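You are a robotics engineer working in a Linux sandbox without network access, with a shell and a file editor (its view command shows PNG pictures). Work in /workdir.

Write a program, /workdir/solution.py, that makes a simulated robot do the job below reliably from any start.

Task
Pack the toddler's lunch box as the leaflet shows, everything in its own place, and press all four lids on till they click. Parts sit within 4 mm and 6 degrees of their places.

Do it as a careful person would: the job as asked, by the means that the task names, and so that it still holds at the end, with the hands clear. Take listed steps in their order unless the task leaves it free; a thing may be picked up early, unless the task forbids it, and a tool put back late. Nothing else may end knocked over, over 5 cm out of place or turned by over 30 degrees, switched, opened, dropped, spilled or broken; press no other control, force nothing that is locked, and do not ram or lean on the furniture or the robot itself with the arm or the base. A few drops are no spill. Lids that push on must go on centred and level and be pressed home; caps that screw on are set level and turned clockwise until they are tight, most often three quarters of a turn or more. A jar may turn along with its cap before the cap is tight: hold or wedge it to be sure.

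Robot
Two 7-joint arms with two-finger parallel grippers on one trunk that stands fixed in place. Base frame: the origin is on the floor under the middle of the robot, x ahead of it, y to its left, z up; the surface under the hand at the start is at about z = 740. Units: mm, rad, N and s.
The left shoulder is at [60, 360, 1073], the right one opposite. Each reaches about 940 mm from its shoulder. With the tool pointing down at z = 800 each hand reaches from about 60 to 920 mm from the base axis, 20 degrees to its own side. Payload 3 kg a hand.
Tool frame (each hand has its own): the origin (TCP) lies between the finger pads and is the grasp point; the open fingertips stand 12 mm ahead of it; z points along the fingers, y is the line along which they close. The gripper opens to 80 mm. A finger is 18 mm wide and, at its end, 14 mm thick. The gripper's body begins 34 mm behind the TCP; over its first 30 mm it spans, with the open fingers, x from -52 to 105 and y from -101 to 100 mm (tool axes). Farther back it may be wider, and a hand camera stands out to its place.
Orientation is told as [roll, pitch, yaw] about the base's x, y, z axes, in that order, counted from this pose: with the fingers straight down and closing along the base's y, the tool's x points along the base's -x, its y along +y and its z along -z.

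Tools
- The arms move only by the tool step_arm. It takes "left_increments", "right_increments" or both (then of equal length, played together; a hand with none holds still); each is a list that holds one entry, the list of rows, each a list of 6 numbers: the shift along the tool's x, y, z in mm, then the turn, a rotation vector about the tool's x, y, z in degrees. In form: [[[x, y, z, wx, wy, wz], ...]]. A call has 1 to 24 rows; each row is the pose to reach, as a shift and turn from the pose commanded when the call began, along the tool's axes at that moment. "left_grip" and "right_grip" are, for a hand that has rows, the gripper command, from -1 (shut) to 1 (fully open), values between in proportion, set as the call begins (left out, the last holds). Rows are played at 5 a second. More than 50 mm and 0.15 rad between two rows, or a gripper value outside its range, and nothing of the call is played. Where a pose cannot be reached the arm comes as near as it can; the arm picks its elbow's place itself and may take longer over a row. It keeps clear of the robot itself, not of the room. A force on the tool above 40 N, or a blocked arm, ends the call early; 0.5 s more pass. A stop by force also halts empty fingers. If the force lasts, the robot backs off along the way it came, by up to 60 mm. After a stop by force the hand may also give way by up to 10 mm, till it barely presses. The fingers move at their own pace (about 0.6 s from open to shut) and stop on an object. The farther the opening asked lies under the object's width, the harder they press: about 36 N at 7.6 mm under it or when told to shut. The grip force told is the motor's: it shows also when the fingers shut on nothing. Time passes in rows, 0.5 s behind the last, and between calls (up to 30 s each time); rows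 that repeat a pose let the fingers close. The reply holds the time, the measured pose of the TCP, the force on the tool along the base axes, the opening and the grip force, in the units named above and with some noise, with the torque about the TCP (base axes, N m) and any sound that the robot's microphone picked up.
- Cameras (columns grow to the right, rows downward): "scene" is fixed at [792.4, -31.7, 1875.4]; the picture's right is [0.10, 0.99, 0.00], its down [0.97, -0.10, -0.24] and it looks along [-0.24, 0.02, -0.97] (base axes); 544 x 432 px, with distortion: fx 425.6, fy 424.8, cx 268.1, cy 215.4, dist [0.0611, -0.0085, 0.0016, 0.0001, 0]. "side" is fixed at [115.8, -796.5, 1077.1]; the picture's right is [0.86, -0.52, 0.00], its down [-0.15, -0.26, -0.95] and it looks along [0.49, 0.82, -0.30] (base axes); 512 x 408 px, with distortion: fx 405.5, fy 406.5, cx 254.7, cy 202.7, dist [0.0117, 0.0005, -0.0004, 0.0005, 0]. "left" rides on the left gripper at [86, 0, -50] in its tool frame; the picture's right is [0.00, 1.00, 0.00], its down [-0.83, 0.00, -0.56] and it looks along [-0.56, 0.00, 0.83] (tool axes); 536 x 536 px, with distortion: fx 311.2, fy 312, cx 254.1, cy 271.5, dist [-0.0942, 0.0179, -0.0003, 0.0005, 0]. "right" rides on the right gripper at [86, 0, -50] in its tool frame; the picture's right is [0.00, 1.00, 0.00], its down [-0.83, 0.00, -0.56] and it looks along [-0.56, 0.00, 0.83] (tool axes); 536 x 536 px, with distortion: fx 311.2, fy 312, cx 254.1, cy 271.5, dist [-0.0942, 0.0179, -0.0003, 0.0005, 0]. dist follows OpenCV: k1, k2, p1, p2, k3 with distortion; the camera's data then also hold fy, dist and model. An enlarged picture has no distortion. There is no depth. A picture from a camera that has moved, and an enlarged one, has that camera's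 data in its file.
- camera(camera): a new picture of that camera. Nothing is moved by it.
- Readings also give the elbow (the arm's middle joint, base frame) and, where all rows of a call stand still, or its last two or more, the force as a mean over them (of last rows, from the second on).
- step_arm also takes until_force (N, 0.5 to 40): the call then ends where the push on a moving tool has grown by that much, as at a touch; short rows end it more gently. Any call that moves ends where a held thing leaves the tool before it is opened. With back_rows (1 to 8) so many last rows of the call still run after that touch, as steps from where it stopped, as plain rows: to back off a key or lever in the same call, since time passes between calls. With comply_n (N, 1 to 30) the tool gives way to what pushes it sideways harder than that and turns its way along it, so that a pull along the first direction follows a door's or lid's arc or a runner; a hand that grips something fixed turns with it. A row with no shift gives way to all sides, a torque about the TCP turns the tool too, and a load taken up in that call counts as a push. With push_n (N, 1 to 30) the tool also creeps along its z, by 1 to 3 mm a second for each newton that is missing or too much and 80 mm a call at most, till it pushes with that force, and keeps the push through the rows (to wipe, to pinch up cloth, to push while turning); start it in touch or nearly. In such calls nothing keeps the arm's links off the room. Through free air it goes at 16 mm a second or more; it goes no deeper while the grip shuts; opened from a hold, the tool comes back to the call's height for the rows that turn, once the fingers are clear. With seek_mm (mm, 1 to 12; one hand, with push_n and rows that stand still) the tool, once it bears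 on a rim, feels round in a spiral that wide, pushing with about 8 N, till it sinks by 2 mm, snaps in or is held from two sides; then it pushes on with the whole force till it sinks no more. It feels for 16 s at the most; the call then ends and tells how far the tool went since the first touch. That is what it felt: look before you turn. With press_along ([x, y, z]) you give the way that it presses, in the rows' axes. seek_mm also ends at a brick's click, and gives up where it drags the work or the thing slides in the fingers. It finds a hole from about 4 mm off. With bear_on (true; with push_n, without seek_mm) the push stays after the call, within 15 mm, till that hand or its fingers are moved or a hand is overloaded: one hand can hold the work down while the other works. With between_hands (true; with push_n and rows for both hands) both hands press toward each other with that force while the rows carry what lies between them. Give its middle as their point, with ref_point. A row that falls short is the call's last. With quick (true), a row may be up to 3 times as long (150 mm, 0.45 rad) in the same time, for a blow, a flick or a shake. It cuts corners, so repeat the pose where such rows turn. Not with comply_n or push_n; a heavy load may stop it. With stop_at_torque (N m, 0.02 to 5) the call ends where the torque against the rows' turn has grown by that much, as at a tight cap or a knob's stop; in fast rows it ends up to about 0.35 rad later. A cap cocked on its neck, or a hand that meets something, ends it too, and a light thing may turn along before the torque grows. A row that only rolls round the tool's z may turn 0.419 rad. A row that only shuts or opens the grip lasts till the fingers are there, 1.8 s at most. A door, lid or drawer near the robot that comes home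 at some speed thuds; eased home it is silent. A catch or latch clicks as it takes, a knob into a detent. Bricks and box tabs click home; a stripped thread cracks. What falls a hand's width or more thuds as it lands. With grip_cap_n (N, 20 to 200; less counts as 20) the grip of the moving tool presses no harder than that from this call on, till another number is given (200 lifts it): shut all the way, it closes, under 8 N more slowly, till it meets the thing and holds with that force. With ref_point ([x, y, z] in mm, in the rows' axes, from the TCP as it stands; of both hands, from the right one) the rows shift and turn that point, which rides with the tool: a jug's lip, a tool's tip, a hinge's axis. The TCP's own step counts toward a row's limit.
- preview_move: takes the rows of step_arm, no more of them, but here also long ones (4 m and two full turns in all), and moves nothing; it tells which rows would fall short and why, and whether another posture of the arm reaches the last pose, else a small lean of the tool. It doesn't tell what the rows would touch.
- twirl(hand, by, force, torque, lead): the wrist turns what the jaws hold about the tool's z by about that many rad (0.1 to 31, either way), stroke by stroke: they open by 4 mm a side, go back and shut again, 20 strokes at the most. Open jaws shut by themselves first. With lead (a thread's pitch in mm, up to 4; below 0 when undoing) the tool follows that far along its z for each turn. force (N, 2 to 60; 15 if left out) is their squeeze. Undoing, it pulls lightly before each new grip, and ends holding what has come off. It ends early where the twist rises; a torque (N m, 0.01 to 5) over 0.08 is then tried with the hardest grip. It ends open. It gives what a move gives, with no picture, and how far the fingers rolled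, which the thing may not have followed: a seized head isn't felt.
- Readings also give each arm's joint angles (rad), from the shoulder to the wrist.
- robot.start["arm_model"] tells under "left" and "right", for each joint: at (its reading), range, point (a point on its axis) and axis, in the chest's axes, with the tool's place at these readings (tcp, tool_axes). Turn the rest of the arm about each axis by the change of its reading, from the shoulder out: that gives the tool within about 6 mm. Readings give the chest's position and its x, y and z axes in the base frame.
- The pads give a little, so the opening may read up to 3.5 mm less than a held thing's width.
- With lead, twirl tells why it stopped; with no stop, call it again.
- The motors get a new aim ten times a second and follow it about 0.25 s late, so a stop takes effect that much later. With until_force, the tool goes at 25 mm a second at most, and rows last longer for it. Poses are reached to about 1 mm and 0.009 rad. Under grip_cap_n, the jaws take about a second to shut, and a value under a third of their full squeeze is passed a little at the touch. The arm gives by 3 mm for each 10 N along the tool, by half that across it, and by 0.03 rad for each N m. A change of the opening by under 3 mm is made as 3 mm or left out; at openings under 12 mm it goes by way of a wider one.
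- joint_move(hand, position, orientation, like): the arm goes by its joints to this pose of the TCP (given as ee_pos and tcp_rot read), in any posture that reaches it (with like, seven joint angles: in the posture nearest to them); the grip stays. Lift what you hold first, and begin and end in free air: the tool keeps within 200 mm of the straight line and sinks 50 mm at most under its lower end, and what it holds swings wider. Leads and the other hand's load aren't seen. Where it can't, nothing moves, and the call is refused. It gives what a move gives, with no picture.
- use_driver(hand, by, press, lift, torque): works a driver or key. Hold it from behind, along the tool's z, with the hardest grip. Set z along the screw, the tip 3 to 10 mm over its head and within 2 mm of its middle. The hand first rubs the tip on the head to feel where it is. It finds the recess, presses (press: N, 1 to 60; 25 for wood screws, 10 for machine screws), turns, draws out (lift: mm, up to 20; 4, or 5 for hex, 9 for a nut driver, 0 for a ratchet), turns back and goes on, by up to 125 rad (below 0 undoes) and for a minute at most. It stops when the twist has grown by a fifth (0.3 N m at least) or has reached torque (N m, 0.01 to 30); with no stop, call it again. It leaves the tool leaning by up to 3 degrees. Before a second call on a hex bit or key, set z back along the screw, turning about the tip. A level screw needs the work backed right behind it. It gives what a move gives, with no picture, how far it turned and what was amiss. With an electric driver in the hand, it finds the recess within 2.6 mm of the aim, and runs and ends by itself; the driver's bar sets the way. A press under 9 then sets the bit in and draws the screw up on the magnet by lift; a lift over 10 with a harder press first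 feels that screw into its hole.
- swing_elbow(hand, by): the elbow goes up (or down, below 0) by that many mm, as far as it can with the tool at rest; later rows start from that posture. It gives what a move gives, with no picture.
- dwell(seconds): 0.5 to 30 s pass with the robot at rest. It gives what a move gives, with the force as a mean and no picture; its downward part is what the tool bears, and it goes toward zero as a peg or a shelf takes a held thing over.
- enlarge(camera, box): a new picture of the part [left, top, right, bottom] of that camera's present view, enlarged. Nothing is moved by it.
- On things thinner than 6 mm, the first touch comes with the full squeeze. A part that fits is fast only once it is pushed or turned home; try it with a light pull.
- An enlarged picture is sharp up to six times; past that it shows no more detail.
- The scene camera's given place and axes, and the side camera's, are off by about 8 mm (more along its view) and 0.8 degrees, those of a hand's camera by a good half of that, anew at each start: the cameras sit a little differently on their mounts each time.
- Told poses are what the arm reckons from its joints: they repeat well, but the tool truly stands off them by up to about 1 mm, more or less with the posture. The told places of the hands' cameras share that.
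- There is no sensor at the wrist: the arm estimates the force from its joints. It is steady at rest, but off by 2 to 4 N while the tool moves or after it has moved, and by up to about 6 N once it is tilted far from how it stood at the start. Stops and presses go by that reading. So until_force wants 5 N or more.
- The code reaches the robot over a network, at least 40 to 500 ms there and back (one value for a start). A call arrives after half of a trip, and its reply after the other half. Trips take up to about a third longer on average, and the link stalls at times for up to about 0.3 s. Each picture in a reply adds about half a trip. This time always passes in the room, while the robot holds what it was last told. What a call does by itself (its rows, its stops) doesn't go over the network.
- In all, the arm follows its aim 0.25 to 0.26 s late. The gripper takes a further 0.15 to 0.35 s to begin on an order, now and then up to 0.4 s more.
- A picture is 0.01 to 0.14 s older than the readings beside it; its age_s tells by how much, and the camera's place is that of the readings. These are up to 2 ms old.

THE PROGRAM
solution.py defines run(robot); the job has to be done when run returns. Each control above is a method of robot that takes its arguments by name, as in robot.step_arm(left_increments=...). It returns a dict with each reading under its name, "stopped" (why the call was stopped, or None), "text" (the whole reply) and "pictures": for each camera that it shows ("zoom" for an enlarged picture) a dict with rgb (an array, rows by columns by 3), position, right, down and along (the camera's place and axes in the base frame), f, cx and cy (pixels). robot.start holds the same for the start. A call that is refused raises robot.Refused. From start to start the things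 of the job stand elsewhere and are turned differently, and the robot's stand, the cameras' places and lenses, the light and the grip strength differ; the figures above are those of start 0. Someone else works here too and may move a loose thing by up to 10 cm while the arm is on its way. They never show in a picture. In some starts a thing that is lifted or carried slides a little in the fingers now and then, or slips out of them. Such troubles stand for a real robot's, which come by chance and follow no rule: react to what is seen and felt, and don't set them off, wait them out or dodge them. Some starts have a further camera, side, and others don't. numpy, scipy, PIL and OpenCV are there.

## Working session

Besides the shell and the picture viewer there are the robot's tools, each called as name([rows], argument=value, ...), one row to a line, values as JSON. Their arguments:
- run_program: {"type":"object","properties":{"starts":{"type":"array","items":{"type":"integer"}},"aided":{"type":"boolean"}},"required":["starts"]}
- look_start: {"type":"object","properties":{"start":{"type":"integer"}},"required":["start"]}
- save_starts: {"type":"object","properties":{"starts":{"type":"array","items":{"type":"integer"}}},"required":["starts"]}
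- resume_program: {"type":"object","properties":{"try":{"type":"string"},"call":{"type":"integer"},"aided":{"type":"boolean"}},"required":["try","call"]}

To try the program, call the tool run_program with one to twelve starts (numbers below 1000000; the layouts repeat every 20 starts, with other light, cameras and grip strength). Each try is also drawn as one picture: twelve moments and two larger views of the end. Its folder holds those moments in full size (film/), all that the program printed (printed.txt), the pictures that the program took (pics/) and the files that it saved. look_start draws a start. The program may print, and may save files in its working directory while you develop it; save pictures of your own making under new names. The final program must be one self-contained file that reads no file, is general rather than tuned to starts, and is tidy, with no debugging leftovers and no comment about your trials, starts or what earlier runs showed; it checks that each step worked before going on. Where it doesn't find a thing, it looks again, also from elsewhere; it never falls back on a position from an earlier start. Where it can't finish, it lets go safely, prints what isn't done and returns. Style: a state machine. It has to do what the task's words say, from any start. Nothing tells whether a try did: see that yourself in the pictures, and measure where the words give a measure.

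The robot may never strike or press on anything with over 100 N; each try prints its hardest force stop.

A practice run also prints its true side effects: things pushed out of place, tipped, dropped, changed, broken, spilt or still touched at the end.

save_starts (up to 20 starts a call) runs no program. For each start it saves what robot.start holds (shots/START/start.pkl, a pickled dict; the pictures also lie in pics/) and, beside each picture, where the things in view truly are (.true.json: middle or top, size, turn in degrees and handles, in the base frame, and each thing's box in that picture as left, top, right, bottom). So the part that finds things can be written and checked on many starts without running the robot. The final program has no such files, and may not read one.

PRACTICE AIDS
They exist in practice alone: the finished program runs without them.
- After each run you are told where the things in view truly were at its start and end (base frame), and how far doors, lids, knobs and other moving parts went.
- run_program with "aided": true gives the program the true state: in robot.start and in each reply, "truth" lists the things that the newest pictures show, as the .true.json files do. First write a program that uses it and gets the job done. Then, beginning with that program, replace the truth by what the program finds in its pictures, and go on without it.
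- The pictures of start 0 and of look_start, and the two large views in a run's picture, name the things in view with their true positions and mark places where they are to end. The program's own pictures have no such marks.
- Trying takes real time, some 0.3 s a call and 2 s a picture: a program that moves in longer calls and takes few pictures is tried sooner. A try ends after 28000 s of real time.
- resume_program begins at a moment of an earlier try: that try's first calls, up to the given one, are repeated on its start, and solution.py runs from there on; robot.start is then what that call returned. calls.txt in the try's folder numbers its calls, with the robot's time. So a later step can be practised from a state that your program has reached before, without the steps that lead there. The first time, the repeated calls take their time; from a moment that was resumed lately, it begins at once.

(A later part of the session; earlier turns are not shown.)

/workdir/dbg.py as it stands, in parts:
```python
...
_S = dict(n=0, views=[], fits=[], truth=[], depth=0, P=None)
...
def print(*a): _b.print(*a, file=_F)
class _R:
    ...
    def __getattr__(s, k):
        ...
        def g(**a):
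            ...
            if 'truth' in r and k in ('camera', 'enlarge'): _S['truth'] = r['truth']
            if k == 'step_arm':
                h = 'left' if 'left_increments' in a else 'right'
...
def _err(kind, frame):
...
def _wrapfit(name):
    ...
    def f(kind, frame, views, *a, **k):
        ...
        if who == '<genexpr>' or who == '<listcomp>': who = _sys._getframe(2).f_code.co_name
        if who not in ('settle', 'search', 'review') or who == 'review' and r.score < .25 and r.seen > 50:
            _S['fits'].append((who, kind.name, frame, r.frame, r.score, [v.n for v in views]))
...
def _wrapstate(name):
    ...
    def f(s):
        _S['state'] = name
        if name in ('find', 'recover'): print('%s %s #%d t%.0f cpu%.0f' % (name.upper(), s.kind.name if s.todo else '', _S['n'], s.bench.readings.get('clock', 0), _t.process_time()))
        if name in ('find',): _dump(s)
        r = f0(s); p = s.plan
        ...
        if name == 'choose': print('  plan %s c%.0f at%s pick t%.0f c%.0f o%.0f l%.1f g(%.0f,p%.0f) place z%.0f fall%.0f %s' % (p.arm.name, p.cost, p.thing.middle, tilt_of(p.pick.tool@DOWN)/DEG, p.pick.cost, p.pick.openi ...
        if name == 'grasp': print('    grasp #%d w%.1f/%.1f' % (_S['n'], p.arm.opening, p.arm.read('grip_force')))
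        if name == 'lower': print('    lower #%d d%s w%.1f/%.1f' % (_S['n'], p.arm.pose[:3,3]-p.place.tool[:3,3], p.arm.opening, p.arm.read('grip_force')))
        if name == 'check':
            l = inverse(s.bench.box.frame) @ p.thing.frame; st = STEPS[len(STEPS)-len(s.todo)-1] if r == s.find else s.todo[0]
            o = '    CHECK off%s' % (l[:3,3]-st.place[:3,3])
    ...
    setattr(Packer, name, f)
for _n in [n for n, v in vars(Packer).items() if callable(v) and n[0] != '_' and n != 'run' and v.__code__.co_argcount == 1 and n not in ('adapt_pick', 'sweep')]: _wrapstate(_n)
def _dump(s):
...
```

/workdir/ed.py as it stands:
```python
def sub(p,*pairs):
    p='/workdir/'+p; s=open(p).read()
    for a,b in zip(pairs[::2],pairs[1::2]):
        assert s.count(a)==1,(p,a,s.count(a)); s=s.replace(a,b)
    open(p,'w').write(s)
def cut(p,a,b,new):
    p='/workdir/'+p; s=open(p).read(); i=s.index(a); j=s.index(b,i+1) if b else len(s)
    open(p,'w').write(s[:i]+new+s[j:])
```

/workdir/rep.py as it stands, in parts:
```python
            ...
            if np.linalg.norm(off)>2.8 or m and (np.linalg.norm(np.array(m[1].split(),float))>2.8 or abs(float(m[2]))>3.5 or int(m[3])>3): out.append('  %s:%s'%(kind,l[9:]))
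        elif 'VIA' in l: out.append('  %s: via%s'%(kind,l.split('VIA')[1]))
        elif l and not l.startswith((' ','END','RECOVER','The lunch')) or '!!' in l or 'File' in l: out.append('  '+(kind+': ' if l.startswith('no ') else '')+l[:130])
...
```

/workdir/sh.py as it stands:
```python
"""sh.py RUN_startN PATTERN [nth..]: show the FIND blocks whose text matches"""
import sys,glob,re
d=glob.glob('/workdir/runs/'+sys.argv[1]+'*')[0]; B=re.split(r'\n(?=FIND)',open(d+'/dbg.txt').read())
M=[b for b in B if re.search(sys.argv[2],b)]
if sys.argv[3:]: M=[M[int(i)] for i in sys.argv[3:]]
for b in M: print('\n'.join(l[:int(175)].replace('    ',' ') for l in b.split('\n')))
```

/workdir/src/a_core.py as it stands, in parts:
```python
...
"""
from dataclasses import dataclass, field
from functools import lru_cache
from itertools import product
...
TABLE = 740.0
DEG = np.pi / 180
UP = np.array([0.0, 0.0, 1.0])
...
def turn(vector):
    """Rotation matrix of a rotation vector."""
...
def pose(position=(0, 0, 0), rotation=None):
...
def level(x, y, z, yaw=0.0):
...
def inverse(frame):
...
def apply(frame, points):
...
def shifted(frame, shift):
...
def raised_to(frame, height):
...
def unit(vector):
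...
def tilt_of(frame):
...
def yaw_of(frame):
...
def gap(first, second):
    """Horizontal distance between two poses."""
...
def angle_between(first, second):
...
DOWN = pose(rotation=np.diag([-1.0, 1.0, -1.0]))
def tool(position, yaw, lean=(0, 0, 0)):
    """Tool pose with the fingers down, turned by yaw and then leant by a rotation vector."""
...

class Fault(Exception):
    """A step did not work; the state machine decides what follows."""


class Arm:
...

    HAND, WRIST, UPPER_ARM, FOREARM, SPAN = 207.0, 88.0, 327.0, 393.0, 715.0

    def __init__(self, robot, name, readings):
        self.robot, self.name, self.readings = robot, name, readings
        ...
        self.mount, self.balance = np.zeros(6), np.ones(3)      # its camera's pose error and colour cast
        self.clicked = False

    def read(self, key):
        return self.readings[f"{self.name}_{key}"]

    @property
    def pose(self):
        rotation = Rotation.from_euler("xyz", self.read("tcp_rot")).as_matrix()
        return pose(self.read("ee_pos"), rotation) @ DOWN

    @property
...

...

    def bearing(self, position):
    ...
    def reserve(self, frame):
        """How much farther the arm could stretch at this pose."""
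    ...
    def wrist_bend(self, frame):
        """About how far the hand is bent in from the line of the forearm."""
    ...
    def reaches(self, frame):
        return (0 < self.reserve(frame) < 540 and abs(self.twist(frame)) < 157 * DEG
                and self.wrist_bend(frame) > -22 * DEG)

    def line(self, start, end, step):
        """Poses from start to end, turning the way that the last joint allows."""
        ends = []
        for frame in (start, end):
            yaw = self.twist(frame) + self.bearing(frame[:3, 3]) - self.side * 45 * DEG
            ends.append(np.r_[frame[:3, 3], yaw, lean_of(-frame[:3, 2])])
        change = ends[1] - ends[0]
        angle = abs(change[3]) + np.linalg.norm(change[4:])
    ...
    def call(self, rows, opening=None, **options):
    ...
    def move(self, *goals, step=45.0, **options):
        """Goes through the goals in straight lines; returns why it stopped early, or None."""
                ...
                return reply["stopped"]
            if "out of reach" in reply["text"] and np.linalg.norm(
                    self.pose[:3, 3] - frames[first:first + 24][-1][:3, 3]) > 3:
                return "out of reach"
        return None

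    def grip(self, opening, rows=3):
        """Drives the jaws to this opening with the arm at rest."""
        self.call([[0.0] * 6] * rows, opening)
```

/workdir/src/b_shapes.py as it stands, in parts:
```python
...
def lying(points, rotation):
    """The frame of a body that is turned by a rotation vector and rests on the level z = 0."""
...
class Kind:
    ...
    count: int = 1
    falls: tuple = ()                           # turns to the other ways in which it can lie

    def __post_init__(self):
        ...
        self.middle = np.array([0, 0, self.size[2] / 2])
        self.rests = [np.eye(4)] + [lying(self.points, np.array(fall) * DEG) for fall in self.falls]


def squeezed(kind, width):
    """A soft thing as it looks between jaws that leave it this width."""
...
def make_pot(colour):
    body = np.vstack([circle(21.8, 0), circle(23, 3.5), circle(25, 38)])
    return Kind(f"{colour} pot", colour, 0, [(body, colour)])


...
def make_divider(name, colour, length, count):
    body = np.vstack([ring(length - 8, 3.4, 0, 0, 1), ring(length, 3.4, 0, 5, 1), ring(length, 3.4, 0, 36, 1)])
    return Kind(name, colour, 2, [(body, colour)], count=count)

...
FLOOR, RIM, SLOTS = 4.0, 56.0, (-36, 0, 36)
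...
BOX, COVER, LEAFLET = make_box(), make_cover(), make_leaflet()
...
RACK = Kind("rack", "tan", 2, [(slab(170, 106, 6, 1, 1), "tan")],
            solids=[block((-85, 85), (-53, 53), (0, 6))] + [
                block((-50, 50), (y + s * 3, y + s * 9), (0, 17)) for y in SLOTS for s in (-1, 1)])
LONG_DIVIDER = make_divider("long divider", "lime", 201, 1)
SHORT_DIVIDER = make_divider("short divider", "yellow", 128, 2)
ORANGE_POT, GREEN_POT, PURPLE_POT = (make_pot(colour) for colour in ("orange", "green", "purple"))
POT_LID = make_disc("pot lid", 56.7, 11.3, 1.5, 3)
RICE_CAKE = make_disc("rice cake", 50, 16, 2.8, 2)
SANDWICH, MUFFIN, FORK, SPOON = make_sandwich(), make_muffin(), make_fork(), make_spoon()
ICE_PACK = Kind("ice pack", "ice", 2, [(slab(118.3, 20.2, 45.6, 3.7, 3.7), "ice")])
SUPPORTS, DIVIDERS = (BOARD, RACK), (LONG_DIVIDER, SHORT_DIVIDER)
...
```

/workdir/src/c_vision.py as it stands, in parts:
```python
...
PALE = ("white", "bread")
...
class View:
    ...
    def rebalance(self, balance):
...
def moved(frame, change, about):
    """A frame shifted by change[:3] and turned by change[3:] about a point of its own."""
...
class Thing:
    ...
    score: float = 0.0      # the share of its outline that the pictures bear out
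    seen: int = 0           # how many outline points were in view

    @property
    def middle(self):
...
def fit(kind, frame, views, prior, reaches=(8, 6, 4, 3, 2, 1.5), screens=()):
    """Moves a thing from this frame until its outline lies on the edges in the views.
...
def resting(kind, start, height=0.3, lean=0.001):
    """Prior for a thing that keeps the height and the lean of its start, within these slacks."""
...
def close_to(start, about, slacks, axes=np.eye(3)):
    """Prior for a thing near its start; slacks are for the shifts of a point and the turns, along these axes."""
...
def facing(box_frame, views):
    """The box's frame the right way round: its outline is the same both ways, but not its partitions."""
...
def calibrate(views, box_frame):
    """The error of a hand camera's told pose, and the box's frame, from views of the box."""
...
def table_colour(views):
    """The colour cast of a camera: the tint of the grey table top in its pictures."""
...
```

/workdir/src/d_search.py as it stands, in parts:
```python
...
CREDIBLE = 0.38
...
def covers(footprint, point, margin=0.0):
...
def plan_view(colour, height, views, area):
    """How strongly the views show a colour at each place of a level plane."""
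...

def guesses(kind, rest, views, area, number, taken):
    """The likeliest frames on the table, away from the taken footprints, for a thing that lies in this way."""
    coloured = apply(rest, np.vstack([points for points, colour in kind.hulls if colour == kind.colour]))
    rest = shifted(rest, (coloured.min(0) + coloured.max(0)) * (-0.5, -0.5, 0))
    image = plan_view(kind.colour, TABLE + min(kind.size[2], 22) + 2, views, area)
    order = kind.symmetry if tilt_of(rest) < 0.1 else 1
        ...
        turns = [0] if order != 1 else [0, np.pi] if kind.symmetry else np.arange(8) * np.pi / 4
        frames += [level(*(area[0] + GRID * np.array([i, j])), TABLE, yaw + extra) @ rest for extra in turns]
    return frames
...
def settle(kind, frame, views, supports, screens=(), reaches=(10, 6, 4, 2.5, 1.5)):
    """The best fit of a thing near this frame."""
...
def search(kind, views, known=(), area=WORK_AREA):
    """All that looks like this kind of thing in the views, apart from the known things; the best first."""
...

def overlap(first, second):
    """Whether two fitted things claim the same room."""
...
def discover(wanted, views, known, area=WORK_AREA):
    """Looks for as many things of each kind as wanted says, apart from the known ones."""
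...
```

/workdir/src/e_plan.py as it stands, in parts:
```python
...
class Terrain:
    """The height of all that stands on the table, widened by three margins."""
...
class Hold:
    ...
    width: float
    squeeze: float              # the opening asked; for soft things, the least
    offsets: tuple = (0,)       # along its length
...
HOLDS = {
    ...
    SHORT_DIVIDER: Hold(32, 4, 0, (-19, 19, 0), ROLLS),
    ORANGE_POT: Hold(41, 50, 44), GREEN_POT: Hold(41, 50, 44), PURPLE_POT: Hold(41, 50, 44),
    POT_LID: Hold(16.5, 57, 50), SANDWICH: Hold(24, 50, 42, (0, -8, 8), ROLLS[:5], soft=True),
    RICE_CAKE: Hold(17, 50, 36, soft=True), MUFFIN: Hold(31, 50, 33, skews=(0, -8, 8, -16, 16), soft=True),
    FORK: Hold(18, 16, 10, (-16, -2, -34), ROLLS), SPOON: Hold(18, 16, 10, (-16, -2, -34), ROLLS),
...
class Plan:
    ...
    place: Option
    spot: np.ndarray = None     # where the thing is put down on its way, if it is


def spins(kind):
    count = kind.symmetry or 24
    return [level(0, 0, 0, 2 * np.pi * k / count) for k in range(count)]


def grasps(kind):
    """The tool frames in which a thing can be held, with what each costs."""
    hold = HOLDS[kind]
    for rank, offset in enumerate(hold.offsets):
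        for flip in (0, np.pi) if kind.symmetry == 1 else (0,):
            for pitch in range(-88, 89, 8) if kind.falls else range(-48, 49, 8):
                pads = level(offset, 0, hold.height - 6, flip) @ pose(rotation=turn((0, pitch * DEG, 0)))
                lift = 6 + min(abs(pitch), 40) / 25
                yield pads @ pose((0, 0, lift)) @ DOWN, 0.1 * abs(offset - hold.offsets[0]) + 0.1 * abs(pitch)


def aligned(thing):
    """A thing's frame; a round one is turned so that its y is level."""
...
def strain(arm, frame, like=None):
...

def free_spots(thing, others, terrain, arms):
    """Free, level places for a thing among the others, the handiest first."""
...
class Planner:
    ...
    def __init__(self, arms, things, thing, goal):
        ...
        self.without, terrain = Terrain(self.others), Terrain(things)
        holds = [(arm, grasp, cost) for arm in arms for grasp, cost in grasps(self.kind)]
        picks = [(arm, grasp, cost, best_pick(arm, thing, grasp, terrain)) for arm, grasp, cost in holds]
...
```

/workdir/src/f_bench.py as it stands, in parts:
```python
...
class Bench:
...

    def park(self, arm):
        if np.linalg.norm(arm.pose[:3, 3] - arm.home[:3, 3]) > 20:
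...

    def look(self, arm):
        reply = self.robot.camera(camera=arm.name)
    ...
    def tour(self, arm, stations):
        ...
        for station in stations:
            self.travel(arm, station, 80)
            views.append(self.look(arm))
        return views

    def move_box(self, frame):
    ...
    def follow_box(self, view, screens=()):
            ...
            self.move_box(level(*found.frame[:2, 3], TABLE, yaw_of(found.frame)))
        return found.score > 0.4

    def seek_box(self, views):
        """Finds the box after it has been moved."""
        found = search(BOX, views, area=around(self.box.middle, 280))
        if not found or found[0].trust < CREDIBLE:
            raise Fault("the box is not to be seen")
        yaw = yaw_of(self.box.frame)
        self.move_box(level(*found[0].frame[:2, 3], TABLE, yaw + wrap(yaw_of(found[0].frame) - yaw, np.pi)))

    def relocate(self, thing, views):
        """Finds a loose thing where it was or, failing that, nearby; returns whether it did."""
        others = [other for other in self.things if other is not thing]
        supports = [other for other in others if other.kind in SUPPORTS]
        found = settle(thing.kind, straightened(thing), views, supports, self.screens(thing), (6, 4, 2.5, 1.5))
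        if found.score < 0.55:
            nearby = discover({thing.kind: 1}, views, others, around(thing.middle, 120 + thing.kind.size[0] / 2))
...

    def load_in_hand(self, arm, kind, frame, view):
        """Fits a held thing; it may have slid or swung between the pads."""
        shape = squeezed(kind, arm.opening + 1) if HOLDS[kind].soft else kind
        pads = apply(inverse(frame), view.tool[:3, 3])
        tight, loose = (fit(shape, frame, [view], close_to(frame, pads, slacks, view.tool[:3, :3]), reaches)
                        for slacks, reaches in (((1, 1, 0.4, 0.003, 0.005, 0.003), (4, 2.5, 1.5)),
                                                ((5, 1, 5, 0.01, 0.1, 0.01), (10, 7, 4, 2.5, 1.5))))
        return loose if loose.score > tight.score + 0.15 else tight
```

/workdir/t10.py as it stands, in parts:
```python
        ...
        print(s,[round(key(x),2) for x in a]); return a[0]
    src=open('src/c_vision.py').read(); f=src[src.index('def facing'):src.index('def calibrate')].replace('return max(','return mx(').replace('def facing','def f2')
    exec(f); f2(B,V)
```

View /workdir/a.png

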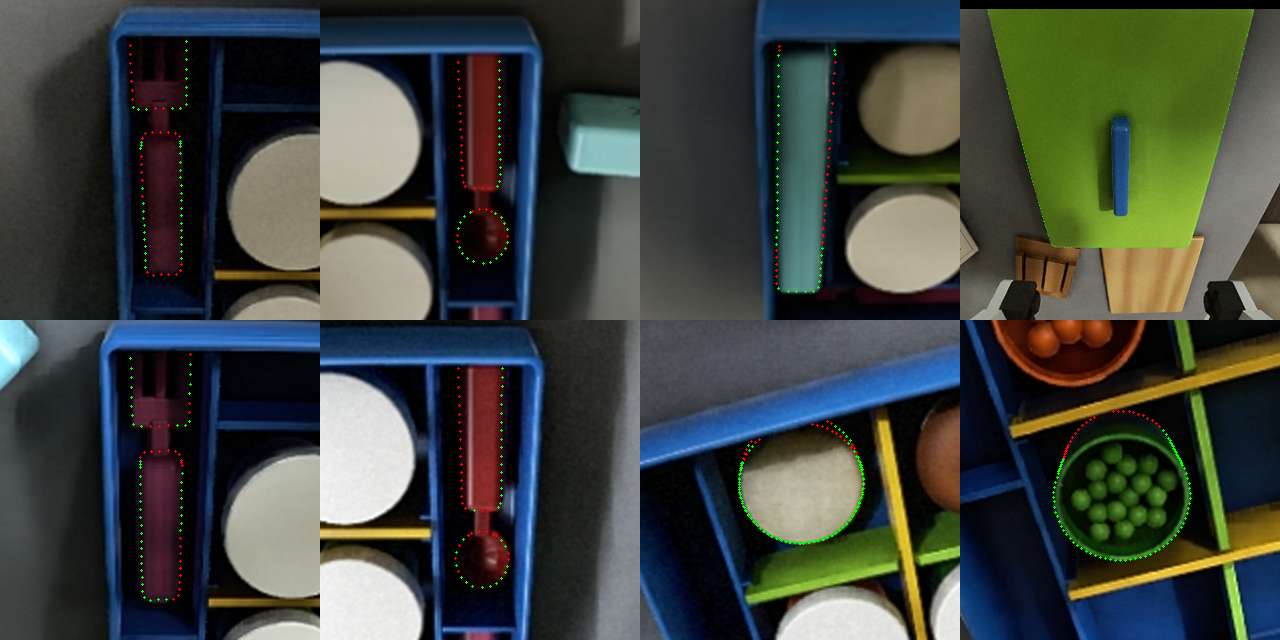

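```bash
cd /workdir; python - <<'EOF'
from ed import *
# ---- arms
sub('src/a_core.py',
'''from dataclasses import dataclass, field
''','''from contextlib import suppress
from dataclasses import dataclass, field
''',
'''        self.clicked = False

    def read''','''        self.handicap = 0.0                                     # added to the cost of its plans
        self.clicked = False

    def read''',
'''    @property
    def holding(self):
        return self.read("grip_force") > 0.5 and self.opening > 1.5
''','''    @property
    def wound(self):
        """How far the upper arm has crept round its own axis."""
        return abs(self.read("joint angles")[2])
''',
'''                and self.wrist_bend(frame) > -22 * DEG)
''','''                and self.wrist_bend(frame) > -22 * DEG
                and np.linalg.norm(frame[:2, 3] * (1, -1) - self.home[:2, 3]) > self.ELBOW_ROOM)

    def within_reach(self, frame):
        """The pose, drawn in towards the shoulder as far as need be."""
        inward = unit((self.shoulder - frame[:3, 3]) * (1, 1, 0))
        nearer = (shifted(frame, distance * inward) for distance in range(0, 300, 10))
        return next((near for near in nearer if self.reaches(near) and self.reserve(near) > 12), frame)
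''',
'''393.0, 715.0
''','''393.0, 715.0
    ELBOW_ROOM = 290.0      # kept from the other hand's home
''',
'''        self.call([[0.0] * 6] * rows, opening)''','''        if self.call([STILL] * rows, opening)["stopped"]:
            self.call([STILL] * rows)

    def holds(self):
        """Whether the jaws press on something. The press on soft food is faint, so it is felt several times."""
        for _ in range(4):
            if self.read("grip_force") > 0.5 and self.opening > 1.5:
                return True
            self.readings.update(self.robot.dwell(seconds=0.5))
        return False

    def unwind(self):
        """Brings the joints back to their plain posture; the hand has to be at home."""
        plain = [0.25 * self.side, -0.7, 0.0, 2.73, 0.0, 1.1, 0.25 * self.side]
        with suppress(self.robot.Refused):
            self.readings.update(self.robot.joint_move(
                hand=self.name, position=self.read("ee_pos"), orientation=self.read("tcp_rot"), like=plain))''',
'''class Fault(Exception):''','''STILL = [0.0] * 6


class Fault(Exception):''')
# ---- shapes
sub('src/b_shapes.py',
'''    falls: tuple = ()                           # turns to the other ways in which it can lie
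''','''    falls: tuple = ()                           # turns to the other ways in which it may be lying
    tumbles: tuple = ()                         # and to those in which it may land when dropped
''',
'''        self.rests = [np.eye(4)] + [lying(self.points, np.array(fall) * DEG) for fall in self.falls]
''','''        self.rests = [np.eye(4)] + [lying(self.points, np.array(fall) * DEG) for fall in self.falls]
        self.landings = self.rests + [lying(self.points, np.array(fall) * DEG) for fall in self.tumbles]
''',
'''colour, 0, [(body, colour)])''','''colour, 0, [(body, colour)], tumbles=([0, 87, 0],))''',
'''[(body, colour)], count=count)''','''[(body, colour)], count=count, tumbles=([90, 0, 0],))''',
'''3.7, 3.7), "ice")])''','''3.7, 3.7), "ice")], tumbles=([90, 0, 0],))''')
sub('src/c_vision.py',
'''    seen: int = 0           # how many outline points were in view
''','''    seen: int = 0           # how many outline points were in view
    perched: bool = False   # whether it rests in the box or on another part
''')
sub('src/d_search.py',
'''def guesses(kind, rest, views, area, number, taken):
    """The likeliest frames on the table, away from the taken footprints, for a thing that lies in this way."""''',
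'''def guesses(kind, rest, views, area, number, taken, floor=TABLE):
    """The likeliest frames on a floor, away from the taken footprints, for a thing that lies in this way."""''',
'''plan_view(kind.colour, TABLE + min(kind.size[2], 22) + 2, views, area)''','''plan_view(kind.colour, floor + min(coloured[:, 2].max(), 22) + 2, views, area)''',
'''np.array([i, j])), TABLE, yaw + extra)''','''np.array([i, j])), floor, yaw + extra)''',
'''def overlap(first, second):''','''def tumbled(kind, views, known, area):
    """The best fit of a dropped thing that may have landed at any height and lean, in views from several sides."""
    alike = [thing for thing in known if thing.kind.colour == kind.colour or {thing.kind.colour, kind.colour} <= set(PALE)]
    screens = [thing for thing in known if thing.kind in (BOX, RACK, *DIVIDERS)]
    fits = [Thing(kind, np.eye(4))]
    for floor, rest in product(TABLE + np.array([4, 24, 44]), kind.landings):
        taken = [thing.footprint for thing in alike if thing.middle[2] > floor - 10]
        for frame in guesses(kind, rest, views, area, 3, taken, floor):
            found = fit(kind, frame, views, resting(kind, frame, 15, 0.4), (14, 10, 7, 5, 3, 2, 1.5), screens)
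            if (apply(found.frame, kind.points)[:, 2].min() > TABLE - 3
                    and all(np.linalg.norm(found.middle - thing.middle) > 10 for thing in alike)):
                found.perched = True
                fits.append(found)
    return max(fits, key=lambda thing: thing.trust)


def overlap(first, second):''')
sub('src/e_plan.py',
'''    ORANGE_POT: Hold(41, 50, 44), GREEN_POT: Hold(41, 50, 44), PURPLE_POT: Hold(41, 50, 44),
    POT_LID: Hold(16.5, 57, 50), SANDWICH: Hold(24, 50, 42, (0, -8, 8), ROLLS[:5], soft=True),
    RICE_CAKE: Hold(17, 50, 36, soft=True), MUFFIN: Hold(31, 50, 33, skews''',
'''    ORANGE_POT: Hold(37, 50, 42), GREEN_POT: Hold(37, 50, 42), PURPLE_POT: Hold(37, 50, 42),
    POT_LID: Hold(16.5, 57, 49), SANDWICH: Hold(24, 50, 47.4, (0, -8, 8), ROLLS[:5], soft=True),
    RICE_CAKE: Hold(17, 50, 45.3, soft=True), MUFFIN: Hold(31, 50, 45, skews''',
'''# the opening asked; for soft things, the least''','''# the opening asked''',
'''if kind.falls else range''','''if kind.symmetry == 0 and len(kind.landings) > 1 else range''',
'''        holds = [(arm, grasp, cost) for arm''','''        holds = [(arm, grasp, cost + arm.handicap) for arm''')
# ---- bench
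cut('src/f_bench.py','    def park(self','    def look(self','''    def rise(self, arm, load=None):
        """Lifts a hand straight up till it and its load are over all that may stand about."""
        height = clear_height(arm.pose, arm.opening, load, Terrain(self.things, RIM))
        return height > arm.pose[2, 3] and arm.move(raised_to(arm.pose, height), step=12)

    def park(self, arm):
        if np.linalg.norm(arm.pose[:3, 3] - arm.home[:3, 3]) > 20:
            self.go(arm, arm.home, 80)
        if arm.wound > 0.45:
            arm.unwind()

    def travel(self, arm, goal, opening):
        """As go for an empty hand, once the other arm is out of the way."""
        self.park(self.arms[arm is self.arms[0]])
        if arm.wound > 0.9:
            self.park(arm)
        self.go(arm, goal, opening)

''')
sub('src/f_bench.py',
'''            self.travel(arm, station, 80)
            views.append(self.look(arm))
        return views
''','''            self.travel(arm, arm.within_reach(station), 80)
            views.append(self.look(arm))
        return views

    def circle(self, arm, point):
        """Views of a point from three sides."""
        yaw = arm.bearing(point) - arm.side * 45 * DEG
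        return self.tour(arm, [tool((*point[:2], 960), yaw + arm.side * extra * DEG) for extra in (80, 0, -80)])
''',
'''        found = settle(thing.kind, straightened(thing), views, supports, self.screens(thing), (6, 4, 2.5, 1.5))
''','''        reaches = (6, 4, 2.5, 1.5)
        if thing.perched:
            found = fit(thing.kind, thing.frame, views, resting(thing.kind, thing.frame), reaches, self.screens(thing))
        else:
            found = settle(thing.kind, straightened(thing), views, supports, self.screens(thing), reaches)
''',
'''        return found.score > 0.4

    def review''','''        return found.score > 0.4

    def seek_dropped(self, arm, kind, point):
        """The thing of this kind that has landed near a point, or None."""
        views, area = self.circle(arm, point), around(point, 110 + kind.size[0] / 2)
        if covers(self.box.footprint, point, 40):
            self.follow_box(views[1])
        found = tumbled(kind, views, self.things, area)
        for plain in discover({kind: 1}, views, self.things, area):
            if plain.score > found.score - 0.06:
                return plain
        return found if found.score > CREDIBLE else None

    def review''')
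cut('src/f_bench.py','    def load_in_hand',None,'''    def load_in_hand(self, arm, kind, frame, view):
        """Fits a thing that was taken in this frame; it may since have slid down or swung between the pads."""
        shape = squeezed(kind, arm.opening + 1) if HOLDS[kind].soft else kind
        pads, axes = apply(inverse(frame), view.tool[:3, 3]), turn((0, 0, yaw_of(view.tool @ DOWN)))
        best = fit(shape, frame, [view], close_to(frame, pads, (1, 1, 0.4, 0.003, 0.005, 0.003), axes), (4, 2.5, 1.5))
        to_beat = best.score + 0.12
        for slide, swing in ((3, 0), (8, 0), (4, 14), (4, -14), (4, 30), (4, -30)):
            if to_beat < (1 if slide < 4 else 0.7):
                start = moved(frame, np.r_[-slide * UP, swing * DEG * axes[:, 1]], pads)
                prior = close_to(start, pads, (1, 1, 3, 0.01, 0.08, 0.01), axes)
                found = fit(shape, start, [view], prior, (10, 7, 4, 2.5, 1.5))
                if found.score > to_beat:
                    best, to_beat = found, found.score + 0.05
        return best
''')
EOF
cat > src/g_packer.py <<'EOF'


# ----------------------------------------------------------------------------- the job

@dataclass
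class Step:
    kind: Kind
    place: np.ndarray       # in the box's frame


NEAR, FAR, CELLS, QUARTER = -51.5, 15.5, (-54.5, 14.5, 83.5), np.pi / 2
POTS = (ORANGE_POT, GREEN_POT, PURPLE_POT)
STEPS = [
    Step(LONG_DIVIDER, level(-18, 14.5, FLOOR, QUARTER)),
    Step(SHORT_DIVIDER, level(-18, -20, FLOOR)), Step(SHORT_DIVIDER, level(-18, 49, FLOOR)),
    *(Step(pot, level(FAR, cell, FLOOR)) for pot, cell in zip(POTS, CELLS)),
    *(Step(POT_LID, level(FAR, cell, 36.5)) for cell in CELLS),
    Step(MUFFIN, level(NEAR, CELLS[1], FLOOR)),
    Step(RICE_CAKE, level(NEAR, CELLS[0], FLOOR)), Step(SANDWICH, level(NEAR, CELLS[2], FLOOR)),
    Step(RICE_CAKE, level(NEAR, CELLS[0], FLOOR + 16)), Step(SANDWICH, level(NEAR, CELLS[2], FLOOR + 22)),
    Step(FORK, level(66.5, -58.75, FLOOR, -QUARTER)), Step(SPOON, level(66.5, 58.75, FLOOR, -QUARTER)),
    Step(ICE_PACK, level(-18, -103, FLOOR)),
    Step(COVER, level(0, 0, 47, QUARTER)),
]


class Packer:
    """The state machine. Each state is a method that returns the next state, or raises a Fault."""

    MOST_FAULTS, MOST_STATES, MOST_NUDGES = 10, 150, 4      # in one step

    def __init__(self, robot):
        self.robot, self.bench = robot, Bench(robot)
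        self.todo, self.flaws = list(STEPS), []
        self.plan = None
        self.taken = self.in_hand = None    # the held part's frame in the tool frame, at first and at present
        self.faults = self.states = self.nudges = 0

    def run(self):
        state = self.find_box
        while state:
            self.states += 1
            if self.faults > self.MOST_FAULTS or self.states > self.MOST_STATES:
                state = self.finish
            try:
                state = state()
            except (Fault, self.robot.Refused) as fault:
                print(f"{self.kind.name}: {fault}")
                self.faults += 1
                state = self.recover

    @property
    def kind(self):
        return self.todo[0].kind

    @property
    def arm(self):
        return self.plan.arm

    @property
    def load(self):
        return apply(self.in_hand, skin(self.kind))

    @property
    def place(self):
        """Where the present step's part belongs."""
        return self.bench.box.frame @ self.todo[0].place

    @property
    def pot(self):
        """The pot that is nearest to the present step's place."""
        return min((thing for thing in self.bench.packed if thing.kind in POTS), key=lambda pot: gap(pot.frame, self.place))

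    @property
    def goal(self):
        """Where the part is set down: in its place, but a pot's lid where the pot really stands."""
        if self.kind is POT_LID:
            return level(*self.pot.frame[:2, 3], self.place[2, 3])
        return self.place

    # ---- getting to know the table

    def find_box(self):
        bench, views = self.bench, []
        for x, y, arm in product((520, 380, 680), (120, 380), bench.arms):
            views += bench.tour(arm, [tool((x, y * arm.side, 1080), 0)])
            found = search(BOX, views)
            if found and found[0].trust > 0.3:
                bench.box = found[0]
                return self.survey
        raise Fault("the box is not to be seen")

    def survey(self):
        """Calibrates each hand's camera on the box, and finds all the things."""
        bench, views = self.bench, []
        for arm in bench.arms:
            over_box = [tool((*bench.box.middle[:2], z), yaw * arm.side * DEG) @ pose((25, 0, 0))
                        for yaw, z in ((60, 1000), (-20, 960), (-105, 1000))]
            own = bench.tour(arm, bench.stations(arm) + over_box)
            arm.balance = table_colour(own)
            for view in own:
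                view.rebalance(arm.balance)
            bench.seek_box(own[-3:])
            arm.mount, frame = calibrate(own, bench.box.frame)
            bench.box.frame = facing(frame, own[-3:])
            views += own
        bench.loose = discover(bench.missing(), views, bench.things)
        if any(bench.missing().values()):
            bench.sweep(40)
        return self.find

    def find(self):
        if not self.todo:
            return self.finish
        self.plan = None
        if not any(thing.kind is self.kind for thing in self.bench.loose):
            self.bench.sweep((0, -50, 50)[self.faults % 3])
        return self.choose

    def choose(self):
        bench = self.bench
        plans = [Planner(bench.arms, bench.things, thing, self.goal).best()
                 for thing in bench.loose if thing.kind is self.kind]
        if not any(plans):
            bench.loose = [thing for thing in bench.loose if thing.kind is not self.kind]
            raise Fault("there is none that a hand can take")
        self.plan = min(filter(None, plans), key=lambda plan: plan.cost)
        return self.approach

    # ---- taking a part

    def approach(self):
        bench, plan, arm = self.bench, self.plan, self.arm
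        height = max(80, 0.7 * self.kind.size[0])
        try:
            bench.travel(arm, arm.within_reach(shifted(plan.pick.tool, UP * height)), plan.pick.opening)
        except Fault:
            arm.handicap += 30
            raise
        views = [bench.look(arm)]
        if not bench.relocate(plan.thing, views):
            views += bench.tour(arm, [shifted(plan.pick.tool, UP * 200)])
            if not bench.relocate(plan.thing, views):
                bench.loose.remove(plan.thing)
                raise Fault("it is no longer where it was")
        bench.review(plan.thing, views[0])
        return self.close_in if plan.adapt_pick(Terrain(bench.things)) else self.choose

    def close_in(self):
        """A last look, with the fingertips just above the part."""
        bench, plan, arm, thing = self.bench, self.plan, self.arm, self.plan.thing
        terrain = Terrain(bench.things)
        height = max(clear_height(plan.pick.tool, opening, None, terrain) for opening in (0, plan.pick.opening))
        hover = raised_to(plan.pick.tool, height)
        if arm.move(arm.within_reach(raised_to(hover, max(arm.pose[2, 3], height))), hover, step=25,
                    opening=plan.pick.opening):
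            arm.handicap += 30
            raise Fault("the hand does not get to it")
        prior = close_to(thing.frame, thing.kind.middle, (0.7, 0.7, 0.3, 0.003, 0.003, 0.02))
        found = fit(thing.kind, thing.frame, [bench.look(arm)], prior, (4, 2.5, 1.5), bench.screens(thing))
        if found.score < 0.3:
            raise Fault("it is not under the hand")
        thing.frame = found.frame
        return self.grasp if plan.adapt_pick(Terrain(bench.things)) else self.choose

    def grasp(self):
        plan, arm, hold = self.plan, self.arm, HOLDS[self.kind]
        arm.move(raised_to(plan.pick.tool, arm.pose[2, 3]), opening=plan.pick.opening)
        arm.move(plan.pick.tool, step=5, until_force=7)
        if np.linalg.norm(arm.pose[:3, 3] - plan.pick.tool[:3, 3]) > 3:
            raise Fault("the fingers met something on their way down")
        offset = apply(inverse(arm.pose), plan.pick.tool[:3, 3] - UP * plan.pick.fall) * (1, 0, 1)
        if hold.soft:
            arm.grip(hold.width + 1)
        arm.grip(hold.squeeze)
        if not arm.holds() or arm.opening > hold.width + 5:
            raise Fault("the jaws did not get hold of it")
        self.taken = self.in_hand = pose(offset) @ inverse(plan.grasp)
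        self.bench.loose.remove(plan.thing)
        return self.carry

    # ---- bringing it to its place

    def carry(self):
        bench, arm = self.bench, self.arm
        if bench.rise(arm, self.load) not in (False, None, OUT_OF_REACH) or not arm.holds():
            raise Fault("it did not come up with the hand")
        bench.go(arm, shifted(self.plan.place.tool, UP * 12), load=self.load)
        if not arm.holds():
            raise Fault("it slipped out of the fingers")
        return self.aim

    def aim(self):
        """Measures the part in the hand and the box beneath it."""
        bench, plan, arm = self.bench, self.plan, self.arm
        view = bench.look(arm)
        held = bench.load_in_hand(arm, self.kind, arm.pose @ self.taken, view)
        if held.score < 0.25:
            raise Fault("it is not to be seen in the hand")
        self.in_hand = inverse(arm.pose) @ held.frame
        if plan.spot is not None:
            goals = [(shifted(plan.place.tool, -UP * plan.place.fall) @ inverse(plan.grasp), 0.0)]
        else:
            if self.kind is not COVER and not bench.follow_box(view, [held]):
                bench.go(arm, arm.within_reach(raised_to(arm.pose, 1000)), load=self.load)
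                bench.seek_box([bench.look(arm)])
            elif self.kind is POT_LID and self.faults:
                bench.measure(self.pot, view, [held])
            goals = equals(self.kind, self.goal)
        place = best_place(arm, self.kind, goals, inverse(self.in_hand), Terrain(bench.things), plan.place.tool)
        if place.cost == np.inf:
            raise Fault("its place is out of reach")
        plan.grasp, plan.place = inverse(self.in_hand), place
        if gap(place.tool, arm.pose) > 12 or angle_between(place.tool, arm.pose) > 12 * DEG or arm.pose[2, 3] > 990:
            return self.carry
        return self.lower

    def lower(self):
        arm, place, hold = self.arm, self.plan.place, HOLDS[self.kind]
        arm.clicked = False
        for _ in range(2):
            arm.move(raised_to(place.tool, arm.pose[2, 3]))
        beyond = -1.0 * (place.fall < 1) if hold.soft else 3.0 * (place.fall < 0.5)
        if arm.holds() and not arm.move(shifted(place.tool, UP * 5), step=5, until_force=8):
            arm.move(shifted(place.tool, -UP * beyond), step=2, until_force=8)
        if not arm.holds():
            raise Fault("it slipped out of the fingers")
        if arm.pose[2, 3] > place.tool[2, 3] + (8 if self.kind in DIVIDERS else 3.5):
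            raise Fault("it does not go down into its place")
        return self.press_cover if self.kind is COVER and self.plan.spot is None else self.release

    def release(self):
        bench, plan, arm = self.bench, self.plan, self.arm
        frame = shifted(arm.pose, -UP * plan.place.fall) @ self.in_hand
        arm.grip(plan.place.opening)
        self.in_hand, plan.thing.perched = None, plan.spot is None
        plan.thing.frame = self.goal if plan.spot is None else frame
        (bench.packed if plan.spot is None else bench.loose).append(plan.thing)
        arm.move(shifted(arm.pose, UP * 45), step=12)
        return self.placed() if plan.spot is None else self.find

    def placed(self):
        """The state that follows once the part has come to its place."""
        return self.press_lid if self.kind is POT_LID else self.press_divider if self.kind in DIVIDERS else self.check

    # ---- pressing home and checking

    def touch_top(self, aside=0.0):
        """Sets the shut fingertips on the middle of the part; returns how much too high its top stands."""
        arm = self.arm
        top = tool(apply(self.goal, (0, aside, self.kind.size[2] + FINGERTIP)), yaw_of(arm.pose @ DOWN))
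        self.bench.go(arm, shifted(top, UP * 12), 0)
        arm.move(shifted(top, UP * 12), step=8, until_force=8)
        arm.move(shifted(top, -UP * 6), step=2, until_force=6)
        return arm.pose[2, 3] - top[2, 3]

    def press_divider(self):
        excess = self.touch_top(aside=6)
        self.bench.rise(self.arm)
        return self.check if excess < 2.5 else self.take_again("it stands too high")

    def press_lid(self):
        arm = self.arm
        if self.touch_top() < 6:
            arm.call([STILL] * 10, push_n=28)
            if not arm.clicked:
                arm.call([STILL] * 14, push_n=30)
        self.bench.rise(arm)
        return self.check if arm.clicked else self.take_again("it did not click")

    def press_cover(self):
        arm = self.arm
        for _ in range(2):
            arm.call([STILL] * 14, push_n=30)
            if arm.clicked:
                arm.move(shifted(arm.pose, UP * 9), step=3)
                return self.release
        raise Fault("it did not click")

    def take_again(self, reason):
        """The state that follows when the part has not come to sit as it should."""
        print(f"{self.kind.name}: {reason}")
        self.faults += 1
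        self.bench.packed.remove(self.plan.thing)
        self.landed_near, self.seated = self.plan.thing.middle, False
        return self.seek_dropped

    def check(self):
        """Measures from above whether the part sits in its place."""
        bench, arm, thing = self.bench, self.arm, self.plan.thing
        over = tool((*thing.middle[:2], 950), yaw_of(arm.pose @ DOWN)) @ pose((-35, 0, 0))
        view, = bench.tour(arm, [over])
        if self.kind is not COVER and not bench.follow_box(view):
            bench.seek_box([view])
        if not bench.measure(thing, view):
            return self.take_again("it is not to be seen in its place")
        place = nearest_equal(self.kind, self.place, thing.frame)
        shift, angle = gap(place, thing.frame), angle_between(place, thing.frame)
        if self.kind in DIVIDERS and (shift > 3.5 or angle > 4 * DEG):
            return self.take_again("it is not in its slots")
        if self.kind not in (COVER, *DIVIDERS, *POTS) and (shift > 2.6 or angle > 4.2 * DEG):
            if self.nudges < self.MOST_NUDGES:
                return self.nudge
            if shift > 4 or angle > 6 * DEG:
                self.flaws.append(f"{self.kind.name} ({shift:.0f} mm, {angle / DEG:.0f} degrees off)")
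        return self.next_step

    def nudge(self):
        """Drags the part to its place with the fingertips on its top, a little more firmly each time."""
        bench, arm, thing = self.bench, self.arm, self.plan.thing
        bite = (0.7 if HOLDS[self.kind].soft else 1.6) + 0.5 * self.nudges
        self.nudges += 1
        terrain = Terrain([other for other in bench.things if other is not thing])
        drag = best_drag(arm, thing, nearest_equal(self.kind, self.place, thing.frame), terrain)
        if drag:
            start, end, opening = drag
            bench.go(arm, shifted(start, UP * 12), opening)
            if arm.move(shifted(start, UP * 3), step=4, until_force=5):
                bench.rise(arm)
                return self.take_again("it has not gone down into its place")
            arm.move(shifted(start, -UP * bite), shifted(end, -UP * bite), step=1)
            bench.rise(arm)
        return self.check

    def next_step(self):
        self.todo.pop(0)
        self.faults = self.states = self.nudges = 0
        for arm in self.bench.arms:
            arm.handicap = 0.0
        return self.find

    # ---- when something went wrong, and at the end

    def recover(self):
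        bench = self.bench
        if not bench.loose and not bench.packed and not self.plan:
            return self.survey if bench.box and self.faults % 2 else self.find_box
        if not self.plan:
            return self.find
        arm = self.arm
        if self.in_hand is None:
            arm.grip(max(self.plan.pick.opening, arm.opening))
            bench.rise(arm)
            return self.placed() if self.plan.thing in bench.packed else self.find
        if not arm.holds():
            self.landed_near, self.seated = apply(arm.pose @ self.in_hand, self.kind.middle), True
            self.in_hand = None
            bench.rise(arm)
            return self.seek_dropped
        if self.faults % 3 == 0 or self.kind is COVER and gap(arm.pose, self.place) < 30:
            self.plan.set_aside(inverse(self.in_hand), bench.things, bench.arms)
        return self.carry

    def seek_dropped(self):
        """Looks for a part that has left the fingers, first where it did so, then where it was taken."""
        bench, plan = self.bench, self.plan
        found = bench.seek_dropped(self.arm, self.kind, self.landed_near)
        if not found and np.linalg.norm((plan.thing.middle - self.landed_near)[:2]) > 80:
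            found = bench.seek_dropped(self.arm, self.kind, plan.thing.middle)
        if not found:
            return self.find
        place = nearest_equal(self.kind, self.goal, found.frame)
        if (np.linalg.norm(place[:3, 3] - found.frame[:3, 3]) < 12 and angle_between(place, found.frame) < 25 * DEG
                and (self.seated or self.kind not in (POT_LID, COVER, *DIVIDERS)) and self.kind is not COVER):
            plan.thing = found
            found.frame = level(*found.frame[:2, 3], place[2, 3], yaw_of(found.frame))
            bench.packed.append(found)
            return self.placed()
        bench.loose.append(found)
        return self.find

    def finish(self):
        """Puts down what is still held, clears the hands, and says how the job stands."""
        bench = self.bench
        if self.in_hand is not None:
            with suppress(Fault, self.robot.Refused):
                self.plan.set_aside(inverse(self.in_hand), bench.things, bench.arms)
                self.carry()
            with suppress(self.robot.Refused):
                arm = self.arm
                arm.move(raised_to(arm.pose, TABLE + FINGERTIP), step=5, until_force=6)
                arm.grip(HOLDS[self.kind].release)
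                bench.rise(arm)
        for arm in bench.arms:
            with suppress(Fault, self.robot.Refused):
                bench.park(arm)
        left = self.flaws + [step.kind.name for step in self.todo]
        print("Not done: " + ", ".join(left) if left else "The lunch box is packed and shut.")


def run(robot):
    Packer(robot).run()
EOF
python - <<'EOF'
from ed import *
sub('src/a_core.py','''STILL = [0.0] * 6
''','''STILL = [0.0] * 6
FINGERTIP = 12.0            # ahead of the TCP
OUT_OF_REACH = "out of reach"
''','''if "out of reach" in reply["text"]''','''if OUT_OF_REACH in reply["text"]''','''return "out of reach"''','''return OUT_OF_REACH''')
sub('src/f_bench.py',
'''        """Lifts a hand straight up till it and its load are over all that may stand about."""
        height = clear_height(arm.pose, arm.opening, load, Terrain(self.things, RIM))
        return height > arm.pose[2, 3] and arm.move(raised_to(arm.pose, height), step=12)
''','''        """Lifts a hand straight up till it and its load are over all that may stand about; returns whether it could."""
        height = clear_height(arm.pose, arm.opening, load, Terrain(self.things, RIM))
        return height < arm.pose[2, 3] or arm.move(raised_to(arm.pose, height), step=12) in (None, OUT_OF_REACH)
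''',
'''    def circle(self''','''    def stations(self, arm, shift=0.0):
        """Tool poses from which an arm's camera covers its half of the table."""
        x = self.box.middle[0] + shift
        return [tool((max(x + dx, 310), y * arm.side, 1080), 0) for dx, y in ((-190, 420), (60, 420), (60, 140), (-190, 140))]

    def sweep(self, shift):
        """Looks over the whole table again for what is missing."""
        views = [view for arm in self.arms for view in self.tour(arm, self.stations(arm, shift))]
        self.loose += discover(self.missing(), views, self.things)

    def circle(self''',
'''    def relocate(self''','''    def measure(self, thing, view, screens=()):
        """Fits a thing that sits level in the box; returns whether the view bears it out."""
        prior = close_to(thing.frame, thing.kind.middle, (5, 5, 0.5, 0.005, 0.005, 0.1))
        found = fit(thing.kind, thing.frame, [view], prior, (8, 5, 3, 2, 1.5), self.screens(thing) + list(screens))
        if found.score > 0.35:
            thing.frame = found.frame
        return found.score > 0.35

    def relocate(self''')
sub('src/g_packer.py','''if bench.rise(arm, self.load) not in (False, None, OUT_OF_REACH) or not arm.holds():''','''if not bench.rise(arm, self.load) or not arm.holds():''',
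'''        self.faults = self.states = self.nudges = 0

    def run''','''        self.landed_near, self.seated = None, False
        self.faults = self.states = self.nudges = 0

    def run''')
sub('src/e_plan.py',
'''    spot: np.ndarray = None     # where the thing is put down on its way, if it is
''','''    spot: np.ndarray = None     # where the thing is put down on its way, if it is

    def adapt_pick(self, terrain):
        """Brings the pick up to date; returns whether it is still much the same."""
        old, self.pick = self.pick, best_pick(self.arm, self.thing, self.grasp, terrain, self.pick.tool)
        return (self.pick.cost < old.cost + 20 and gap(self.pick.tool, old.tool) < 12
                and angle_between(self.pick.tool, old.tool) < 20 * DEG)

    def set_aside(self, grasp, things, arms):
        """Changes the plan to putting the held thing down, where it came from or at a free spot."""
        kind, terrain = self.thing.kind, Terrain(things)
        spots = [] if kind in DIVIDERS else free_spots(self.thing, things, terrain, arms)
        if not self.thing.perched and tilt_of(self.thing.frame) < 3 * DEG:
            spots.insert(0, self.thing.frame)
        for spot in spots:
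            place = best_place(self.arm, kind, equals(kind, spot), grasp, terrain, self.arm.pose)
            if place.cost < np.inf and place.fall < 4 and (self.spot is None or gap(spot, self.spot) > 50):
                self.grasp, self.place, self.spot = grasp, place, spot
                return
''',
'''def free_spots(''','''def nearest_equal(kind, goal, frame):
    """Of the frames that put a thing at its goal, the one that is turned most like this frame."""
    if not kind.symmetry:
        return level(*goal[:3, 3], yaw_of(frame))
    return min((goal @ spin for spin in spins(kind)), key=lambda equal: angle_between(equal, frame))


def best_drag(arm, thing, goal, terrain):
    """Two tool poses between which the fingertips on a thing's top take it to its goal, and the jaws' opening."""
    kind, options = thing.kind, []
    long = kind.size[0] > 100
    opening, along = (20, -18 if kind.symmetry == 1 else 0) if long else (0, 0)
    start = level(*thing.frame[:2, 3], goal[2, 3], yaw_of(thing.frame))
    for yaw in (90, 270) if long else range(0, 360, 15):
        tips = level(along, 0, kind.size[2] + FINGERTIP, yaw * DEG) @ DOWN
        ends = start @ tips, goal @ tips
        if min(terrain.hand_room(end, opening, 0) for end in ends) > 2:
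            cramped = min(terrain.hand_room(end, opening) for end in ends) < 2
            options.append((strain(arm, ends[0], arm.pose) + strain(arm, ends[1]) + 100 * cramped, (*ends, opening)))
    cost, drag = min(options, key=lambda option: option[0], default=(np.inf, None))
    return drag if cost < np.inf else None


def free_spots(''')
sub('dbg.py',"n not in ('adapt_pick', 'sweep')","n not in ('placed', 'touch_top')",
"if who not in ('settle', 'search', 'review')","if who not in ('settle', 'search', 'review', 'tumbled')",
"st = STEPS[len(STEPS)-len(s.todo)-1] if r == s.find else s.todo[0]","st = s.todo[0]",
"        if name == 'grasp':","""        if name == 'seek_dropped': print('  SEEK', [(t.middle, 's%.2f'%t.score, t.perched, _err(t.kind, t.frame)) for t in s.bench.things if t.kind is s.kind], r.__name__)
        if name == 'nudge': print('  NUDGE', r.__name__)
        if name == 'grasp':""",
"_t.process_time()))\n        if name in ('find',)","_t.process_time()), 'j3 %.1f %.1f' % tuple(a.wound for a in s.bench.arms))\n        if name in ('find',)",
"            if k == 'step_arm':","            if k == 'joint_move': print('     #%d unwind' % _S['n'])\n            if k == 'step_arm':")
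sub('st.py',"r'\\s+check (.*) v","r'\\s+(?:check|measure) (.*) v")
sub('rep.py',"        elif 'VIA' in l","        elif 'SEEK' in l or 'NUDGE' in l: out.append(l[:200])\n        elif 'VIA' in l")
EOF
./build.sh && python t6.py 2>&1 | tail -15
```

```text
1850 solution.py
26 17s  orange pot e[0.1 0.5 0.1] y0 t0/0 s0.58; fork e[-1.8  0.3 -0.4] y-1 t0/0 s0.50; || oard 0.87  lid 0.83 flet 0.79 rack 0.55  lid 0.86  lid 0.80
20 17s  ||  lid 1.00 oard 0.92 flet 0.81 rack 0.60  lid 0.88  lid 0.82
21 16s  ||  lid 0.88 flet 0.78 oard 0.73 rack 0.62  lid 0.87  lid 0.85
22 15s  MISSING sandwich; sandwich e[ 23.6 275.7  -0. ] y11 t0/15 s0.82; rice cake e[-1.8  3.4  0. ] y0 t0/0 s0.83; ||  lid 0.87 oard 0.66 flet 0.56 rack 0.54  lid 0.81  lid 0.80
23 16s  ||  lid 0.91 oard 0.83 flet 0.74 rack 0.57  lid 0.71  lid 0.69
24 16s  ||  lid 1.00 flet 0.81 oard 0.72 rack 0.60  lid 0.84  lid 0.84
25 16s  ||  lid 0.92 oard 0.81 flet 0.62 rack 0.50  lid 0.75  lid 0.77
27 16s  ||  lid 0.95 oard 0.94 flet 0.61 rack 0.60  lid 0.85  lid 0.84
28 18s  muffin e[0.8 0.  0.4] y0 t5/0 s0.74; ||  lid 0.99 flet 0.77 oard 0.77 rack 0.49  lid 0.85  lid 0.80
29 18s  fork e[ 1.5 -0.9 -0.2] y0 t0/0 s0.52; ||  lid 0.86 flet 0.65 oard 0.59 rack 0.55  lid 0.85  lid 0.81
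31 17s  ||  lid 0.92 flet 0.64 oard 0.57 rack 0.56  lid 0.86  lid 0.84
34 16s  ||  lid 0.94 oard 0.78 flet 0.67 rack 0.58  lid 0.89  lid 0.85
38 15s  ||  lid 0.94 oard 0.86 flet 0.73 rack 0.59  lid 0.88  lid 0.83
```

```bash
cd /workdir; git init -q 2>/dev/null; git add src dbg.py *.sh ed.py rep.py sh.py lg.py st.py >/dev/null 2>&1; git -c user.name=x -c user.email=x@x commit -qm "checks and recoveries" ; cat t6.py; sed -n '/def standing/,$p' vt.py | head -40
```

```text
from vt import *
import sys
np.set_printoptions(precision=1,suppress=True,linewidth=200)
for s in (list(map(int,sys.argv[1:])) or RUNS):
    D,T,res=views_of(s); V=surv(D); t0=time.time()
    F=discover({k:k.count for k in KINDS},V,[])
    o='%d %.0fs '%(s,time.time()-t0)
    for k in KINDS:
        n=sum(t.kind is k for t in F)
        if n!=k.count: o+=' MISSING %s;'%k.name
    used=[]
    for t in T:
        c=[f for f in F if f.kind is KIND[t['name']]]
        if not c: continue
        f=min(c,key=lambda f:np.linalg.norm(f.middle-t['centre'])); e=f.middle-t['centre']; used.append(f)
        ye=wrap(yaw_of(f.frame)-t['yaw']*DEG,np.pi/(2 if f.kind is SANDWICH else 1))/DEG if f.kind.symmetry and f.kind is not BOX else 0
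        te=tilt_of(f.frame)/DEG-t['tilt']
        if np.linalg.norm(e)>3.5 or abs(ye)>3 or abs(te)>5 or f.score<.6: o+=' %s e%s y%.0f t%.0f/%d s%.2f;'%(f.kind.name,e,ye,te,t['tilt'],f.score)
    o+=' || '+' '.join('%s %.2f'%(f.kind.name[-4:],f.score) for f in F if f not in used)
    print(o,flush=True)
    pickle.dump([(f.kind.name,f.frame) for f in F],open('world%d.pkl'%s,'wb'))
def standing(h=TABLE,slack=.3): return lambda frame: np.r_[(frame[2, 3] - h) / slack, frame[:2, 2] / 0.001]
def surv(D): return [e['view'] for e in D if e['tag'] in('survey','calib')]bash: git: command not found
```

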